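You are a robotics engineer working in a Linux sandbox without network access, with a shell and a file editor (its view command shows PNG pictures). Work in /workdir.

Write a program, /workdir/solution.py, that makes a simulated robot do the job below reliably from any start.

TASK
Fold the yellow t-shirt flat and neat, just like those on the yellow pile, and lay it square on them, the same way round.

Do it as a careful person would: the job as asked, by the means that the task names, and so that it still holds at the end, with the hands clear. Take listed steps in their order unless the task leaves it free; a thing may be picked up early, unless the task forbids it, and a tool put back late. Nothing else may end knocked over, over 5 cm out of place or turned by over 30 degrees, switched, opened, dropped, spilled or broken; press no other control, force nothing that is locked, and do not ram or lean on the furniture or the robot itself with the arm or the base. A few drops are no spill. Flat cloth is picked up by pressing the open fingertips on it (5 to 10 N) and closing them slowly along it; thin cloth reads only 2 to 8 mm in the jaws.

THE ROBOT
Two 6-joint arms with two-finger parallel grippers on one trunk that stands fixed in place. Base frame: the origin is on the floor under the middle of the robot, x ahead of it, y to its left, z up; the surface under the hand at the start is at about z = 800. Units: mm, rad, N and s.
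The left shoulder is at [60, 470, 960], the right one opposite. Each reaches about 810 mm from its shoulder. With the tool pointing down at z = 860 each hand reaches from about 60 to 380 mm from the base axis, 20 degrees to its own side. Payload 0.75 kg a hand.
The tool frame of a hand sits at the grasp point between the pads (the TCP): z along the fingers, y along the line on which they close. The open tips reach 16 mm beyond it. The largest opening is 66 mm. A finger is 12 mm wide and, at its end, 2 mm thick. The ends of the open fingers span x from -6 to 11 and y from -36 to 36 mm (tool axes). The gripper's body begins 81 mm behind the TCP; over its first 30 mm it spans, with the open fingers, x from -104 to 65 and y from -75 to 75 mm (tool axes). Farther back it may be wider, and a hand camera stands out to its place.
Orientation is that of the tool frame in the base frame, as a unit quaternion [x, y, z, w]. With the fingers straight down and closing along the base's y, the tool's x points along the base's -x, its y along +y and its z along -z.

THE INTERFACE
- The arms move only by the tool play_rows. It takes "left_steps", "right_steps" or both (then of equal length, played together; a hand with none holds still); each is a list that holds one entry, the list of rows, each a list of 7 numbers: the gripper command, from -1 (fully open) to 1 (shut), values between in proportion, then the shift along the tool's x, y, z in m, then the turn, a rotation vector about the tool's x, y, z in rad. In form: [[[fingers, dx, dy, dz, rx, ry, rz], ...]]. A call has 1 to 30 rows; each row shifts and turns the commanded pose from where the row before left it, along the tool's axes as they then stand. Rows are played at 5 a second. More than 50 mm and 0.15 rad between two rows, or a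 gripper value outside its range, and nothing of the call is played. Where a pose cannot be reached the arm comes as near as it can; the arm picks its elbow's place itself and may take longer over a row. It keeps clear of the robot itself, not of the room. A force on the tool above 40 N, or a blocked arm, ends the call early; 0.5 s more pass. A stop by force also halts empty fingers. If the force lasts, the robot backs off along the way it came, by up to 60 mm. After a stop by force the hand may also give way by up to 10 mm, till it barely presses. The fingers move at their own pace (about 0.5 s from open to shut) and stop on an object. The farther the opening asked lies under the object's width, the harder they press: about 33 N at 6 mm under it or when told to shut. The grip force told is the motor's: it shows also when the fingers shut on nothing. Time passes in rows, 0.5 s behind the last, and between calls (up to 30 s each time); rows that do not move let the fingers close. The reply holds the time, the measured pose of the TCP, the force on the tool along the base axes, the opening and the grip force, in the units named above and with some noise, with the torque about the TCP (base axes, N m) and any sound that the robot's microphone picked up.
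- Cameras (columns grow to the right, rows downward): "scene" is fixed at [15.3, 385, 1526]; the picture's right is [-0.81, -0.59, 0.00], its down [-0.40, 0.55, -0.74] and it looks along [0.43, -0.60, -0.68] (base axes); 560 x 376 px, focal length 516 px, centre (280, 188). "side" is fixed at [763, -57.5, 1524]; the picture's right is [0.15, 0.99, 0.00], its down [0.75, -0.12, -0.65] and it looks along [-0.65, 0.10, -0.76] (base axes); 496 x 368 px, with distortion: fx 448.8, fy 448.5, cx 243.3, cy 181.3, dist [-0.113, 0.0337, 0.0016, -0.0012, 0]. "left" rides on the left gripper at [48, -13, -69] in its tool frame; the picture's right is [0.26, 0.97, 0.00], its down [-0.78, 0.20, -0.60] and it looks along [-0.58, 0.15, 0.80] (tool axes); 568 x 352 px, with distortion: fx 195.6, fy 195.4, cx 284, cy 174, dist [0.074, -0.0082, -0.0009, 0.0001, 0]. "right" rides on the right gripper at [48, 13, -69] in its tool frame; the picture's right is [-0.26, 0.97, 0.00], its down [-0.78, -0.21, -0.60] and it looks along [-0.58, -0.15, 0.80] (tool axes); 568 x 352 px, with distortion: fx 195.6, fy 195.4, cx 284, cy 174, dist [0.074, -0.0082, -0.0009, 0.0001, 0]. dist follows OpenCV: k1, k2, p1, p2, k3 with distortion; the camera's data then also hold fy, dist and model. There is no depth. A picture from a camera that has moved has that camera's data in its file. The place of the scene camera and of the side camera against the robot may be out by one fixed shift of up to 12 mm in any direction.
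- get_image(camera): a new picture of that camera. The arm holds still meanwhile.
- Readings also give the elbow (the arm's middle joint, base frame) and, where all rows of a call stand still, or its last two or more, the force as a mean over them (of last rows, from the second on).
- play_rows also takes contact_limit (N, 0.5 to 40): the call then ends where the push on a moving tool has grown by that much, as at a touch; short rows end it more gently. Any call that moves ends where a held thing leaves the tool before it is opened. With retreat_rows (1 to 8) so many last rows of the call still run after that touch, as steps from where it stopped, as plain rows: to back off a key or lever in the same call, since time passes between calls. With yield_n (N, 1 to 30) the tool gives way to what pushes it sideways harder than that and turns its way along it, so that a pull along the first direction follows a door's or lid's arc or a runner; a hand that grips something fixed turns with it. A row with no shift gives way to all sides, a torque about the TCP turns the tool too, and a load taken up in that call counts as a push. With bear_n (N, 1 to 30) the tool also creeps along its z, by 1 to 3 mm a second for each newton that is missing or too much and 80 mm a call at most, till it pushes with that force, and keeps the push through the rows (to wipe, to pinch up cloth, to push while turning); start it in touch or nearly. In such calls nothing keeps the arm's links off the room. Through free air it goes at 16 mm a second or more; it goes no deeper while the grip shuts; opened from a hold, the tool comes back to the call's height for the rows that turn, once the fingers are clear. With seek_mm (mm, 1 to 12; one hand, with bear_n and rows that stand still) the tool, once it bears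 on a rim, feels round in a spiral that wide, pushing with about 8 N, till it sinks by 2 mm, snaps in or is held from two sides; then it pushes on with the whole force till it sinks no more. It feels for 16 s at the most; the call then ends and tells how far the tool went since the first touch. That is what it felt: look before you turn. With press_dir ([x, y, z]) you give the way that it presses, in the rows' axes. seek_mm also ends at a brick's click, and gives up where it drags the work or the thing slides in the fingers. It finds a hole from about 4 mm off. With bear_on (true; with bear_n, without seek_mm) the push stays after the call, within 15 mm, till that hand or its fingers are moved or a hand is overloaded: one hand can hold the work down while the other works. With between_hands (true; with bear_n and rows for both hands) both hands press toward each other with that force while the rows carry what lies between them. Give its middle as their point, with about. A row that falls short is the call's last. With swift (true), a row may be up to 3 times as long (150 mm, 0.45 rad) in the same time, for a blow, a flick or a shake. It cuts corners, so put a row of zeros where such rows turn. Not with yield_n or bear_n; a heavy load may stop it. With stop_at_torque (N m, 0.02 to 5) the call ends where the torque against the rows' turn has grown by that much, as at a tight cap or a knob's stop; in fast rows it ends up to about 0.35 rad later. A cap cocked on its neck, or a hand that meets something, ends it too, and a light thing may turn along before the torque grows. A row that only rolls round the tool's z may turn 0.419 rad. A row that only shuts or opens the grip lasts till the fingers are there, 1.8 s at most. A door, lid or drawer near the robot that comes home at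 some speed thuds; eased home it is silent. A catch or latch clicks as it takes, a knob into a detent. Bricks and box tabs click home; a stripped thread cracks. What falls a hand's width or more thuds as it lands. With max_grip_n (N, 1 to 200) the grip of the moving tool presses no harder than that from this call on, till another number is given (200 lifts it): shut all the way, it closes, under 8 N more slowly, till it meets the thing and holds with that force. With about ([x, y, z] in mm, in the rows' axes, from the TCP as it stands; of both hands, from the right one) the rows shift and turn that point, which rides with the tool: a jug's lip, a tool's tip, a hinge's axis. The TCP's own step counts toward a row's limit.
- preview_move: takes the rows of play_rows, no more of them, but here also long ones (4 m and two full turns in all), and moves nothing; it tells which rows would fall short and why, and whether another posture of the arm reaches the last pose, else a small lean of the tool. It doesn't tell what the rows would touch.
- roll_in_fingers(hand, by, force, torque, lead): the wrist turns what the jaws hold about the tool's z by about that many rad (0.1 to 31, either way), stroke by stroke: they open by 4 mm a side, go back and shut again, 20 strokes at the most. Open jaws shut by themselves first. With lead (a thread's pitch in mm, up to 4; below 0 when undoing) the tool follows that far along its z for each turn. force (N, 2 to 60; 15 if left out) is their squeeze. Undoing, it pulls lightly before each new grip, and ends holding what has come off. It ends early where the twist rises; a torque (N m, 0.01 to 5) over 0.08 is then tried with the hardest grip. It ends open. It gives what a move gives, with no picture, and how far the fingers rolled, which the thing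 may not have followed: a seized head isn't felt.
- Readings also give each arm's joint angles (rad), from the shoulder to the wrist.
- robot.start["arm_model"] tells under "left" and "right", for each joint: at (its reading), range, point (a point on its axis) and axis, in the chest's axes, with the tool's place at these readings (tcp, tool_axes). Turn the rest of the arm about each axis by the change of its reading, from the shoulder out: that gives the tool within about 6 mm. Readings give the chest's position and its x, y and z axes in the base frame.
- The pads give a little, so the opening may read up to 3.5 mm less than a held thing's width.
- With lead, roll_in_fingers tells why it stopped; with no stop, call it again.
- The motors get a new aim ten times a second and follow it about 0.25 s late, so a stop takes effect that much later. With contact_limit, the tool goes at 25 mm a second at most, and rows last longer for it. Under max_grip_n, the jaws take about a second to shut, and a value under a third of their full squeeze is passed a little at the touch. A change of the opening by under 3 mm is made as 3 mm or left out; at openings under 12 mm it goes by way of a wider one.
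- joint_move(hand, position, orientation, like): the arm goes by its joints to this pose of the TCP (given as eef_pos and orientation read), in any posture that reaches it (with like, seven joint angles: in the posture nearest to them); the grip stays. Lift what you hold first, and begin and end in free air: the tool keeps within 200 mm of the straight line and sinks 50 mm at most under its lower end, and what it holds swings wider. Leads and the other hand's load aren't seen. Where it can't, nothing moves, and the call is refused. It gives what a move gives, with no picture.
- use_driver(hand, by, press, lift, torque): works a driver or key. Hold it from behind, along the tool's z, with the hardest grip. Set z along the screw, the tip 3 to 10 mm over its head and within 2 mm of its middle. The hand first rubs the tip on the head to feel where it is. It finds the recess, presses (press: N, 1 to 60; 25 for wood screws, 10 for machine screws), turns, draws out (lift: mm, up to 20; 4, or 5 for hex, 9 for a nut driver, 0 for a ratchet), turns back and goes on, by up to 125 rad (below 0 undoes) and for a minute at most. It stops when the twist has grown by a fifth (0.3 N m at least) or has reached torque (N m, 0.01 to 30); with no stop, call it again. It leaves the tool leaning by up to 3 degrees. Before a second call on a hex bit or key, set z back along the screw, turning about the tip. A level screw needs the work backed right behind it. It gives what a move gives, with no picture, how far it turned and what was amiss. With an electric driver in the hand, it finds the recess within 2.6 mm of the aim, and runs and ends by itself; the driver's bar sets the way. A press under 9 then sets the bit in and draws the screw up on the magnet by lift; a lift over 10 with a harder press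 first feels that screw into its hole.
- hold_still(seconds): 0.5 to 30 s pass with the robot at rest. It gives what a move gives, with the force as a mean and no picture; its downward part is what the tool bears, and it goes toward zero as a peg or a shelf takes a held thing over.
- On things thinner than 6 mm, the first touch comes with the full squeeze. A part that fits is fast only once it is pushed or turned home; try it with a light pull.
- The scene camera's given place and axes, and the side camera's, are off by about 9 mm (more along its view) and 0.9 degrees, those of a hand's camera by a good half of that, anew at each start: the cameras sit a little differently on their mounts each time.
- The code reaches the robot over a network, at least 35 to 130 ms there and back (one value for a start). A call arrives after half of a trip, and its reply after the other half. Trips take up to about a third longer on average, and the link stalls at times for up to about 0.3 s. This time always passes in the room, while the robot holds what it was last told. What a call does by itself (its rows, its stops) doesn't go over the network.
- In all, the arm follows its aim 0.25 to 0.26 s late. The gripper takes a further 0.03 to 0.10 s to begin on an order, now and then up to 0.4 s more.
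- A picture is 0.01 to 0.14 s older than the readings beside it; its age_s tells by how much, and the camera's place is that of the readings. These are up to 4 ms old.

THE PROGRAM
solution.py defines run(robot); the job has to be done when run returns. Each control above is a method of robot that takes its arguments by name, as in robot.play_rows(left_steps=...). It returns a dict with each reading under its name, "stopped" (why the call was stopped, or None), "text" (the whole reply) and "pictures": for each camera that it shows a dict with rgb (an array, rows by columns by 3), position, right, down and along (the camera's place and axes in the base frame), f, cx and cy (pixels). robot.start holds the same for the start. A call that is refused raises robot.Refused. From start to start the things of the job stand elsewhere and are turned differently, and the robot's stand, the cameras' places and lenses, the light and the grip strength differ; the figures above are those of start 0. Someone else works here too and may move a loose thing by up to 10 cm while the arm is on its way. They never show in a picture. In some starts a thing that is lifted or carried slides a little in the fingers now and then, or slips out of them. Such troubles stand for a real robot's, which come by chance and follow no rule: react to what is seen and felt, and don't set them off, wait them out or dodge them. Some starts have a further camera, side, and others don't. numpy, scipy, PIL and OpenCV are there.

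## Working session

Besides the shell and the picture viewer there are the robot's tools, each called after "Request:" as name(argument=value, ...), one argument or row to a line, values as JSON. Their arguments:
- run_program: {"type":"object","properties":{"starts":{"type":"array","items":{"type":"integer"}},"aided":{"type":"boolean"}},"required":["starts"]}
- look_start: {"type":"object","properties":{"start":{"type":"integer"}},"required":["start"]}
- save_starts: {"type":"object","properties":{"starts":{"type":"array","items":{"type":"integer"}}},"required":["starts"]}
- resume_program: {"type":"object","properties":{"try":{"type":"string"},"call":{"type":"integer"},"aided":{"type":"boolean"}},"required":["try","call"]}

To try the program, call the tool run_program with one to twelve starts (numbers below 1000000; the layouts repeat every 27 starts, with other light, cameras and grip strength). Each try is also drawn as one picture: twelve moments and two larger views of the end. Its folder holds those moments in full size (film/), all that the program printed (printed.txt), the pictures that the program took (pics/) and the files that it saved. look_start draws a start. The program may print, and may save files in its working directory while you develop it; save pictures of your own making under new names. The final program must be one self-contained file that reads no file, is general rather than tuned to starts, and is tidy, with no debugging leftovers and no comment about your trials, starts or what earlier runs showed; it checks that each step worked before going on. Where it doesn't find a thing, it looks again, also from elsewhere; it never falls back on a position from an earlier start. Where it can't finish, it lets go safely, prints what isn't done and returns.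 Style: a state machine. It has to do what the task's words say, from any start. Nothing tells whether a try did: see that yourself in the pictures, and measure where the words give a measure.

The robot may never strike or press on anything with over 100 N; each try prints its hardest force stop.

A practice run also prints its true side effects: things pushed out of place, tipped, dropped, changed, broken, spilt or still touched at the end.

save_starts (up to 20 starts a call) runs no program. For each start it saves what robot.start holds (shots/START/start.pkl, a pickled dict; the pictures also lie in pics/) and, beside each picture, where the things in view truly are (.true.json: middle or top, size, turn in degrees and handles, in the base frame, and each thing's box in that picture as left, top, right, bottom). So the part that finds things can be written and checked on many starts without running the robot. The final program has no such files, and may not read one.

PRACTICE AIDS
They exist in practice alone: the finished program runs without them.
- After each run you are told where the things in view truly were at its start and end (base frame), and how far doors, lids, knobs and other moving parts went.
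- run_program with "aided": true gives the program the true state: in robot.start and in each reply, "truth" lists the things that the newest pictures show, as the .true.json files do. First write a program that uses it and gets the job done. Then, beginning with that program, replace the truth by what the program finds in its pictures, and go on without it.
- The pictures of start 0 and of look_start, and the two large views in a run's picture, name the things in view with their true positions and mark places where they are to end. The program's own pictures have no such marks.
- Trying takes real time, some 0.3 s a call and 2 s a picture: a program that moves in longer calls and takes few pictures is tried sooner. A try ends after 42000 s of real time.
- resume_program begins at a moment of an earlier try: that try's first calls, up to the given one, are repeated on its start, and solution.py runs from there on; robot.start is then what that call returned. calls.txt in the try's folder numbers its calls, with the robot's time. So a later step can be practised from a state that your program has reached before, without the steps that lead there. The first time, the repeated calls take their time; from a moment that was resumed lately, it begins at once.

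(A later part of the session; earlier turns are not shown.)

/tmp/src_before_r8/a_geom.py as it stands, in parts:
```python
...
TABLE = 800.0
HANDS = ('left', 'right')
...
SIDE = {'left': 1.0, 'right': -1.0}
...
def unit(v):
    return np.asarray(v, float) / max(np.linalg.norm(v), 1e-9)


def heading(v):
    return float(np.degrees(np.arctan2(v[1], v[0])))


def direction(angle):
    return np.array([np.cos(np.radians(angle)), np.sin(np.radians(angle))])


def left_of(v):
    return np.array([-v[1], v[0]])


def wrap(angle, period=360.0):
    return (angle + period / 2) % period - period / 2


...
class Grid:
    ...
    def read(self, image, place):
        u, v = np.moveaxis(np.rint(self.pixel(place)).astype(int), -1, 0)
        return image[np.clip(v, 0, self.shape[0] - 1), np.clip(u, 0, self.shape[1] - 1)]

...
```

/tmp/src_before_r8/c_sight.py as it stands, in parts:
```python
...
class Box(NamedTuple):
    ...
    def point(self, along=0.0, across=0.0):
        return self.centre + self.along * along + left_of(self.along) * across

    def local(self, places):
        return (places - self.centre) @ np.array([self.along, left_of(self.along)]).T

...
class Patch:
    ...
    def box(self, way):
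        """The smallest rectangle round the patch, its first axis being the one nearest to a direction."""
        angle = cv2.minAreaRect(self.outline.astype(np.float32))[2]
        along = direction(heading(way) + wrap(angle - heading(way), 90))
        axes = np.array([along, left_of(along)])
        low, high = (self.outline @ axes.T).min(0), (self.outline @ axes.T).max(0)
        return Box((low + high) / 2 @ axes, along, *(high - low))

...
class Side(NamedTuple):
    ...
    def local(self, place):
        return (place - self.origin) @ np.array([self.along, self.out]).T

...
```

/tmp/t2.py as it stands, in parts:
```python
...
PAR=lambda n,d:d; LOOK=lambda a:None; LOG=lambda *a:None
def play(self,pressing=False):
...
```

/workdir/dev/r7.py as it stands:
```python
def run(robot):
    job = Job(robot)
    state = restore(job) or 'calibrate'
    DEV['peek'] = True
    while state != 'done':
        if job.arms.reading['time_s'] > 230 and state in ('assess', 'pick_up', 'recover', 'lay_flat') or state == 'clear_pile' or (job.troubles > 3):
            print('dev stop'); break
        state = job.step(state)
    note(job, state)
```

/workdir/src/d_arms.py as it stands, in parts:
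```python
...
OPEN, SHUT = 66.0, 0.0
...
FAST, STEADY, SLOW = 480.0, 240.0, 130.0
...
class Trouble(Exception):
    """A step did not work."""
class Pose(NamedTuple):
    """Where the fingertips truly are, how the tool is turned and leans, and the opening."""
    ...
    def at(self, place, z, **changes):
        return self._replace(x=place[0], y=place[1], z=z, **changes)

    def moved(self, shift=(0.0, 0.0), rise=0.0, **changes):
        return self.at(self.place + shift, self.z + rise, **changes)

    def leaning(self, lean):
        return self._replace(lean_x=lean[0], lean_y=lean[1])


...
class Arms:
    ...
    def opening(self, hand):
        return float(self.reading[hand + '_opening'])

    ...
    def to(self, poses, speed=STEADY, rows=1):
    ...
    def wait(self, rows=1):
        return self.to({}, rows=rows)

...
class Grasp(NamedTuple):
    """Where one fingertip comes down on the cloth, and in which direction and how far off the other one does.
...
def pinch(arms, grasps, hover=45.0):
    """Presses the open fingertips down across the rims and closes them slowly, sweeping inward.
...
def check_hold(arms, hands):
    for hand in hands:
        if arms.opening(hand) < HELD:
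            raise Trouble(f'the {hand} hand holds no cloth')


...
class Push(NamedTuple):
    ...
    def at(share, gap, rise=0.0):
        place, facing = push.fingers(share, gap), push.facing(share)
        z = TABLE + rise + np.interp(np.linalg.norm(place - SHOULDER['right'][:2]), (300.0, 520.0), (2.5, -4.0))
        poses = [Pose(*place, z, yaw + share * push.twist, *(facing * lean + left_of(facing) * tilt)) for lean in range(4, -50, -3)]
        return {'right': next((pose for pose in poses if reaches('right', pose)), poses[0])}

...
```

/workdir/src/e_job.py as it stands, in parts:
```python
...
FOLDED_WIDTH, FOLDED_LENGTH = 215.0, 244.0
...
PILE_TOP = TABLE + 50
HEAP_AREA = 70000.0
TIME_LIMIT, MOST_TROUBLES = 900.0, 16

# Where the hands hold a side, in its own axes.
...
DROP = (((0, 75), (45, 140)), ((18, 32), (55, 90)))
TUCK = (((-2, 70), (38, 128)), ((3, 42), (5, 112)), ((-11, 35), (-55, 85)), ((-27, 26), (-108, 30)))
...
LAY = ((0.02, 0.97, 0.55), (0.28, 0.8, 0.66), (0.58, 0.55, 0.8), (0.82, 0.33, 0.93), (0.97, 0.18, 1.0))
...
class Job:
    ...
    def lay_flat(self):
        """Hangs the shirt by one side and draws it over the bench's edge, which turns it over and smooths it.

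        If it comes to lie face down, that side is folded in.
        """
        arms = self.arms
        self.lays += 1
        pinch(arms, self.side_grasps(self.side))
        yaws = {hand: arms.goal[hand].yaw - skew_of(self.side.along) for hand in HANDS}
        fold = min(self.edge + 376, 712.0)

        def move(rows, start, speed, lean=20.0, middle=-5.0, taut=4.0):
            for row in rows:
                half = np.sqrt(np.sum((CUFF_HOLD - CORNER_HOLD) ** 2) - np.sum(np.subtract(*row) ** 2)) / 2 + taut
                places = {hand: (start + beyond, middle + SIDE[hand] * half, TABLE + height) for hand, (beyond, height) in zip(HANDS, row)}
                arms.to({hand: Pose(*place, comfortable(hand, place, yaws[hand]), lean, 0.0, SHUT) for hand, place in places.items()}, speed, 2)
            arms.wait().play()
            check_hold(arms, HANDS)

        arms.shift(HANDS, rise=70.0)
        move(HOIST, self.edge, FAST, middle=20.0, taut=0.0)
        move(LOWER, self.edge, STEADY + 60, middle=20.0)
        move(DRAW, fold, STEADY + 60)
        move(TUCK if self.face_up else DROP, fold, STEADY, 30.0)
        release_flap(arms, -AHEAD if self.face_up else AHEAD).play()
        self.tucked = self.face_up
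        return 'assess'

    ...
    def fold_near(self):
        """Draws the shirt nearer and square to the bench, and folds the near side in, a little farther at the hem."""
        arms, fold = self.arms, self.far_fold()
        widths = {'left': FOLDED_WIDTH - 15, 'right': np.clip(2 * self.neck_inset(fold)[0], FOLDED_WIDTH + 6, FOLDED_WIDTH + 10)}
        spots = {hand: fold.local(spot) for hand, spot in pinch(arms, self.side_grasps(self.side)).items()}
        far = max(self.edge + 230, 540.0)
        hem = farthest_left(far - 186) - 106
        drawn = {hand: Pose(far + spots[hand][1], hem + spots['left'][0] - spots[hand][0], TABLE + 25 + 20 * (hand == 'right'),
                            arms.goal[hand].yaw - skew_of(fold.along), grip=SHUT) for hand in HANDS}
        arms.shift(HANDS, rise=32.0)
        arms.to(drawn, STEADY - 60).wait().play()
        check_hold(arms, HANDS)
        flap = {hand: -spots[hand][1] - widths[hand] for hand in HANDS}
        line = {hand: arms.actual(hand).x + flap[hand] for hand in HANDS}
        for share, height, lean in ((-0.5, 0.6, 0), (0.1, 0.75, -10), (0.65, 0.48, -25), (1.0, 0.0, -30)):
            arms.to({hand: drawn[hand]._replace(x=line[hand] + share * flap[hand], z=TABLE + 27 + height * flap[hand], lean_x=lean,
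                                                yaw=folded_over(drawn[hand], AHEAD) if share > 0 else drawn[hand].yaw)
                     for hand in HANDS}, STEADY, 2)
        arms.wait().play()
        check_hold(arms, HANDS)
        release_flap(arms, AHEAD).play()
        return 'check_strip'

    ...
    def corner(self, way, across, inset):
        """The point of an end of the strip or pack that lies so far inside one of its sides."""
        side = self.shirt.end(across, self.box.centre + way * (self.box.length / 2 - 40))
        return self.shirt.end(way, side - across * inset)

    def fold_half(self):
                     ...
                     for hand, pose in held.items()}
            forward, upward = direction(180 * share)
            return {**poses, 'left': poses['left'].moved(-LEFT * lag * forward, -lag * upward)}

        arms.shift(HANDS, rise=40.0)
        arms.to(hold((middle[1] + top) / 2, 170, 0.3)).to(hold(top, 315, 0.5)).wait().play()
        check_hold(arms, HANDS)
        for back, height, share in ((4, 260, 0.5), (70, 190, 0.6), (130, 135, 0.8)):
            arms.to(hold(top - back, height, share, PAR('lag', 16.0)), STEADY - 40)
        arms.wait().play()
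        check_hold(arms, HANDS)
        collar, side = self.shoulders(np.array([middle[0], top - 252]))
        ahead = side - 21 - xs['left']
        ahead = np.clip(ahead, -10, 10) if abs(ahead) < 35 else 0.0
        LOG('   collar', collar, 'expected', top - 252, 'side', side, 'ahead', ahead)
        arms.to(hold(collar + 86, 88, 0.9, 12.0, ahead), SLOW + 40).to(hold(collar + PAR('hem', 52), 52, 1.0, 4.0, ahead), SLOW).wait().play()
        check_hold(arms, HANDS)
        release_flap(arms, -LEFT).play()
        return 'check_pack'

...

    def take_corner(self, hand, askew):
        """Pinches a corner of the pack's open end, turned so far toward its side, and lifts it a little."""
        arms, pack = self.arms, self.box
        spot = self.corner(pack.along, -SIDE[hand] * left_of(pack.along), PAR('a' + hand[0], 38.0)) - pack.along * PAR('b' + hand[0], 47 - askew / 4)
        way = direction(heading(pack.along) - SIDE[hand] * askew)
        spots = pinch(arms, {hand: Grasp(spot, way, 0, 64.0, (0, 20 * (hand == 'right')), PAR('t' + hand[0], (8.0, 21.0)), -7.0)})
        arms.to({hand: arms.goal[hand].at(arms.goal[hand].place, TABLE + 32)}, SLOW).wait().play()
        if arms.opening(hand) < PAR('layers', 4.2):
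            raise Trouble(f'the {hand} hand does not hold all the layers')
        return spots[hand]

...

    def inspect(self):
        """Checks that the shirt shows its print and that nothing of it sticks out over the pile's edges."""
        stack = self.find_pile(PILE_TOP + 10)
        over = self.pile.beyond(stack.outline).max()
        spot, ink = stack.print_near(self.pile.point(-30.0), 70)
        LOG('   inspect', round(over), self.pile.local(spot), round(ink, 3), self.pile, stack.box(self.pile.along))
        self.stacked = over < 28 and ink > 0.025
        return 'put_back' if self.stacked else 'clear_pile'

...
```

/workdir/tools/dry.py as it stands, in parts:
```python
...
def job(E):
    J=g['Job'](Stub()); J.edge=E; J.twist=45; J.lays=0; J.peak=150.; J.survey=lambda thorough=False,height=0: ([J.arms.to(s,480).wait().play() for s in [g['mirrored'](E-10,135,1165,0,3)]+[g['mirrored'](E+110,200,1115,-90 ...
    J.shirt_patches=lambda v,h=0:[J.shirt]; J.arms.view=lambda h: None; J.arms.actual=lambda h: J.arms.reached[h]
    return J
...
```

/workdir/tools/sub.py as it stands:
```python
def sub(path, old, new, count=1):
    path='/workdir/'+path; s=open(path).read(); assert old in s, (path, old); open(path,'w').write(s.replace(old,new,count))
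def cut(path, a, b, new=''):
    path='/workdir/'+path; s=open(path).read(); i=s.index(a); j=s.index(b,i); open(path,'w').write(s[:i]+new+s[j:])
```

View /workdir/view/a.png

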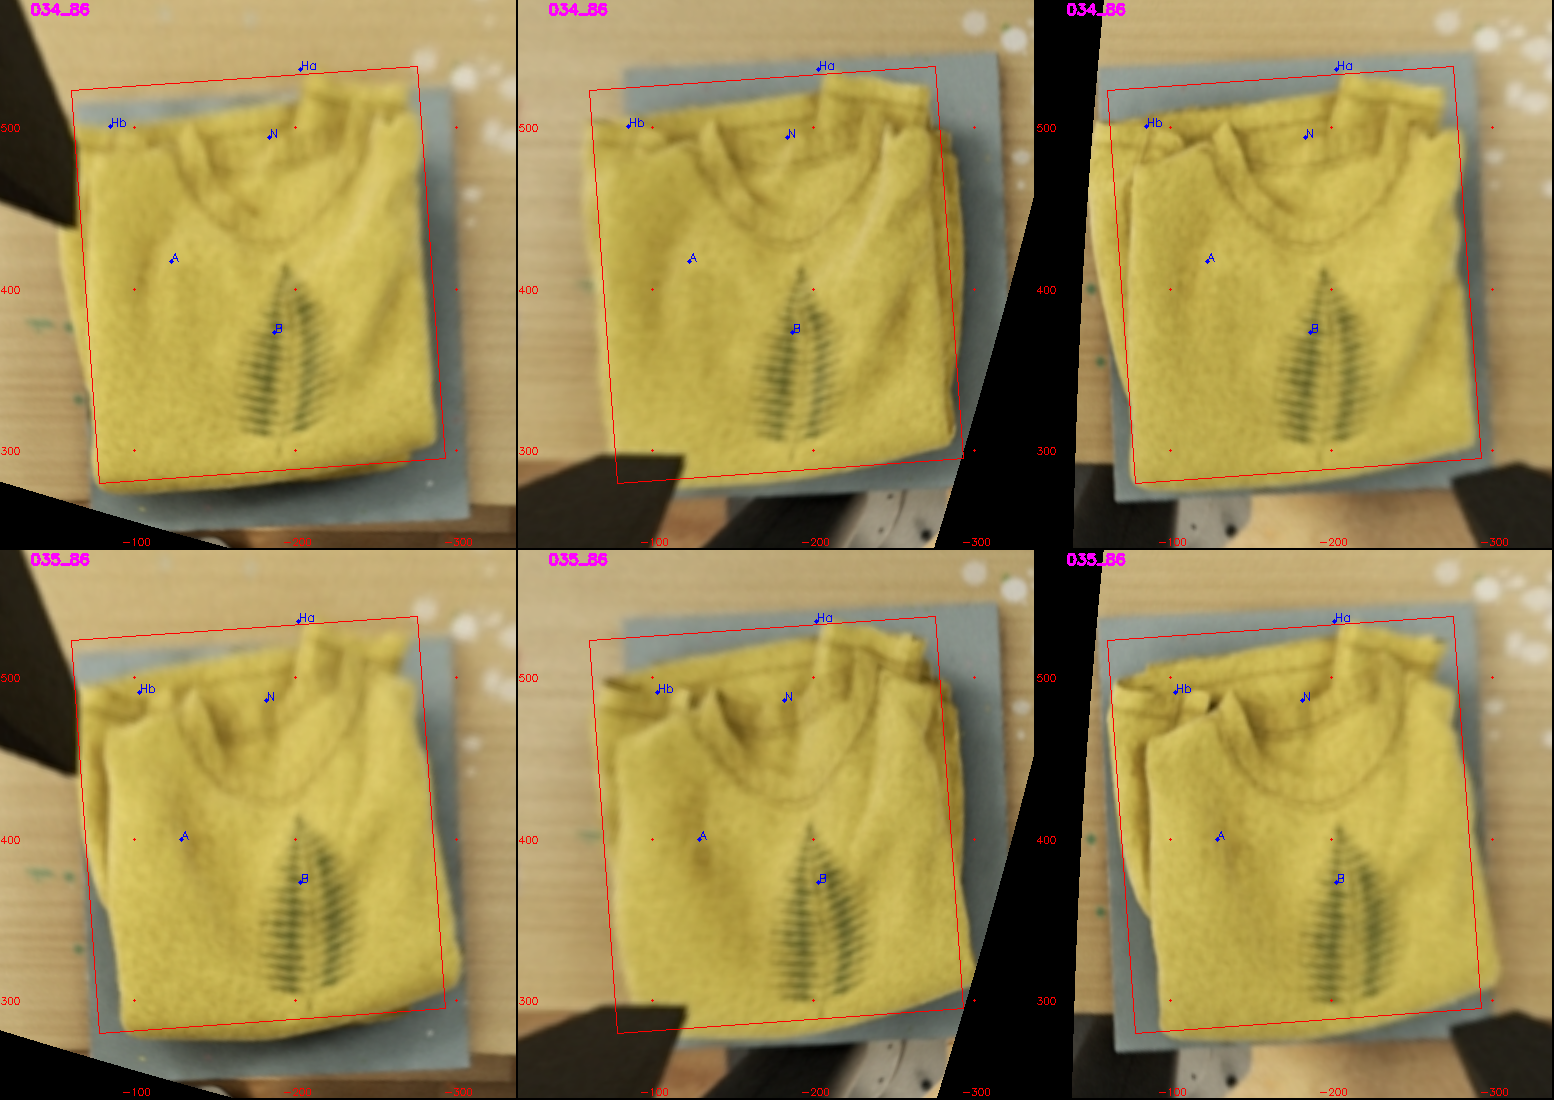

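```bash
cd /workdir && export OMP_NUM_THREADS=1; grep -h "   inspect" runs/03[345]*/log.txt | cut -c1-330; python3 - <<'EOF'
exec(open('/workdir/tools/sub.py').read())
cut('src/e_job.py',"    def take_corner(self","    def inspect(self):",'''    def take_corner(self, hand, spot, askew):
        """Pinches a corner of the pack's open end, turned so far toward its side; once lifted, it has to be as thick as all layers."""
        arms, way = self.arms, direction(heading(self.box.along) - SIDE[hand] * askew)
        spot = pinch(arms, {hand: Grasp(spot, way, 0, 64.0, (0, 20 * (hand == 'right')), (8.0, 21.0), -7.0)})[hand]
        arms.to({hand: arms.goal[hand].at(arms.goal[hand].place, TABLE + 32)}, SLOW).wait().play()
        if arms.opening(hand) < ALL_LAYERS:
            raise Trouble(f'the {hand} hand holds only the upper layers')
        return spot

    def stack(self):
        """Lifts the folded shirt by the corners of its open end and lays it on the pile, face up.

        A pinch pushes the lower layers in a little, so the left hand draws them taut before the right one takes hold.
        """
        arms, pack, pile, far = self.arms, self.box, self.pile, left_of(self.box.along)
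        spots = {'left': self.corner(pack.along, -far, 40.0) - pack.along * 46, 'right': self.corner(pack.along, far, 38.0) - pack.along * 43}
        askew = {'left': np.interp(spots['left'][0] - self.edge, (40.0, 63.0), (30.0, 60.0)), 'right': 0.0}
        spots['left'] = self.take_corner('left', spots['left'], askew['left']) - far * askew['left'] / 4.4
        arms.to({'left': arms.goal['left'].at(spots['left'], TABLE + 26).leaning(far * 40 + pack.along * 13)}).play()
        spots['right'] = self.take_corner('right', spots['right'], askew['right'])
        middle, half = (spots['left'] + spots['right']) / 2, (spots['right'] - spots['left']) @ far / 2 + 2
        hangs = {hand: pack.length / 2 + pack.local(spots[hand])[0] + 8 for hand in HANDS}
        hangs['left'] += (60 - askew['left']) / 3
        fold = pile.point(-FOLDED_LENGTH / 2 - 7, -pack.local(middle)[1] - 3)
        twist = wrap(heading(pile.along) - heading(-pack.along))

        def hold(place, z, turned, flipped, ahead=0.0, height=0.0):
            along, poses = direction(heading(-pack.along) + twist * turned), {}
            for hand in HANDS:
                inward = -SIDE[hand] * left_of(along)
                lean = inward * (12 + 0.6 * askew[hand]) + along * 60 * (0.5 - flipped)
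                yaw = heading(along) - 90 + SIDE[hand] * askew[hand] * (2 * flipped - 1)
                poses[hand] = Pose(*(place - inward * half + along * ahead * hangs[hand]), z + height * hangs[hand], yaw, *lean, SHUT)
            return poses

        arms.to(hold(middle - pack.along * 45, TABLE, 0.1, 0.3, height=0.8))
        arms.to(hold(middle - pack.along * 45, PILE_TOP + 50, 0.3, 0.5, height=1.0))
        arms.to(hold(fold, PILE_TOP + 35, 1.0, 0.5, height=1.0), STEADY - 60).wait(2).play()
        check_hold(arms, HANDS)
        for ahead, height, flipped in LAY:
            arms.to(hold(fold, PILE_TOP, 1.0, flipped, ahead, height), SLOW + 20)
        arms.wait().play()
        check_hold(arms, HANDS)
        away = {hand: -unit(arms.goal[hand].lean) for hand in HANDS}
        arms.to({hand: arms.goal[hand].moved(away[hand] * 8, grip=28.0) for hand in HANDS}).wait()
        arms.to({hand: arms.goal[hand].moved(away[hand] * 50, 16.0) for hand in HANDS}, SLOW)
        arms.to({hand: arms.goal[hand].moved(away[hand] * 15, 70.0) for hand in HANDS}).play()
        return 'inspect'

''')
sub('src/e_job.py',"HEAP_AREA = 70000.0\n","HEAP_AREA = 70000.0\nALL_LAYERS = 4.1\n")
sub('src/e_job.py',"far = max(self.edge + 230, 540.0)","far = 540 + 0.6 * max(self.edge - 270, 0.0)")
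sub('src/e_job.py',"        move(TUCK if self.face_up else DROP, fold, STEADY, 30.0)\n","""        if self.face_up:
            move(TUCK, fold, STEADY, 30.0, middle=-13.0, taut=1.0)
        else:
            move(DROP, fold, STEADY, 30.0)
""")
sub('src/e_job.py',"PAR('lag', 16.0)","16.0")
sub('src/e_job.py',"PAR('hem', 52)","52")
sub('dev/r7.py',"> 230 and state in ('assess', 'pick_up', 'recover', 'lay_flat') or state == 'clear_pile' or (job.troubles > 3)","> 250 and state in ('pick_up', 'lay_flat', 'cross') or job.troubles > 4 or job.arms.reading['time_s'] > 420")
EOF
tools/build.sh r7; python3 tools/t2.py | grep -v "^  \|^$"; python3 tools/dry.py dev/d3.py 2>&1 | cut -c1-400
```

```text
   inspect 20 [-59.2 -24.4] 0.051 Box(centre=array([ 405.9, -182.5]), along=array([1. , 0.1]), length=np.float64(232.71983300942446), width=np.float64(211.7729993843872)) Box(centre=array([ 408. , -183.5]), along=array([1. , 0.1]), length=np.float64(260.40289063463285), width=np.float64(223.32565781532452))
   inspect 22 [-59.9   1.7] 0.055 Box(centre=array([ 405.9, -182.5]), along=array([1. , 0.1]), length=np.float64(232.71983300942446), width=np.float64(211.7729993843872)) Box(centre=array([ 404.2, -176.6]), along=array([1. , 0.2]), length=np.float64(249.59909831750397), width=np.float64(236.51431226572228))
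   inspect 14 [-57.4 -28.5] 0.061 Box(centre=array([ 405.9, -182.5]), along=array([1. , 0.1]), length=np.float64(232.71983300942446), width=np.float64(211.7729993843872)) Box(centre=array([ 401.5, -182.5]), along=array([1. , 0.2]), length=np.float64(252.20534960613256), width=np.float64(223.18016201381693))
built
270
   board [ 401. -199.    3.]
   board [ 500. -570.   15.]
['pick_up 12 >trail', 'trail 3 >take_tail', 'take_tail 11 >spread', 'spread 7 >assess', 'assess 2 >cross', 'assess 1 >cross', 'cross 5 >spread', 'spread 7 >assess', 'assess 2 >lay_flat', 'lay_flat 17 >assess', 'assess 4 >fold_near', 'fold_near 11 >check_strip', 'check_strip 4 >fold_half', 'fold_half 15 >check_pack', 'check_pack 4 >fetch_pile', 'fetch_pile 21 >stack', 'stack 27 >inspect', 'inspect 
320
   board [ 411. -556.   -3.]
   board [ 393. -207.   -3.]
   board [ 463. -468.   21.]
   board [ 487. -573.   -7.]
['pick_up 13 >trail', 'trail 3 >take_tail', 'take_tail 11 >spread', 'spread 7 >assess', 'assess 2 >cross', 'assess 1 >cross', 'cross 5 >spread', 'spread 7 >assess', 'assess 2 >lay_flat', 'lay_flat 17 >assess', 'assess 4 >fold_near', 'fold_near 11 >check_strip', 'check_strip 4 >fold_half', 'fold_half 15 >check_pack', 'check_pack 4 >fetch_pile', 'fetch_pile 28 >stack', 'stack 27 >inspect', 'inspect 
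370
   board [ 455. -570.    0.]
   board [ 420. -233.    0.]
   TROUBLE stack the left hand cannot reach [ 503. -153.  889.]
   board [ 480. -574.    8.]
['pick_up 13 >trail', 'trail 3 >take_tail', 'take_tail 11 >spread', 'spread 7 >assess', 'assess 2 >cross', 'assess 1 >cross', 'cross 5 >spread', 'spread 7 >assess', 'assess 2 >lay_flat', 'lay_flat 16 >assess', 'assess 4 >fold_near', 'fold_near 11 >check_strip', 'check_strip 4 >fold_half', 'fold_half 14 >check_pack', 'check_pack 4 >fetch_pile', 'fetch_pile 27 >stack', 'stack 20 >?', 'inspect 9 >cleTraceback (most recent call last):
  File "/workdir/tools/t2.py", line 24, in <module>
    try: J.stack()
         ~~~~~~~^^
  File "<string>", line 1510, in stack
AttributeError: 'Job' object has no attribute 'edge'
```

```bash
cd /workdir; ls; wc -l src/*.py dev/*.py
```

```text
__pycache__
dev
pics
runs
shots
solution.py
src
start0
tools
view
   127 src/a_geom.py
   139 src/b_view.py
   277 src/c_sight.py
   496 src/d_arms.py
   604 src/e_job.py
    19 dev/cam.py
    37 dev/d3.py
    12 dev/d4.py
    16 dev/e1.py
    13 dev/e2.py
    27 dev/e3.py
    44 dev/e4.py
    24 dev/e5.py
     7 dev/e6.py
     3 dev/exp.py
    94 dev/hooks.py
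    18 dev/kin.py
   107 dev/lib0.py
    10 dev/r1.py
    27 dev/r2.py
    30 dev/r3.py
    19 dev/r4.py
    19 dev/r5.py
    26 dev/r6.py
     9 dev/r7.py
     8 dev/r8.py
  2212 total
```

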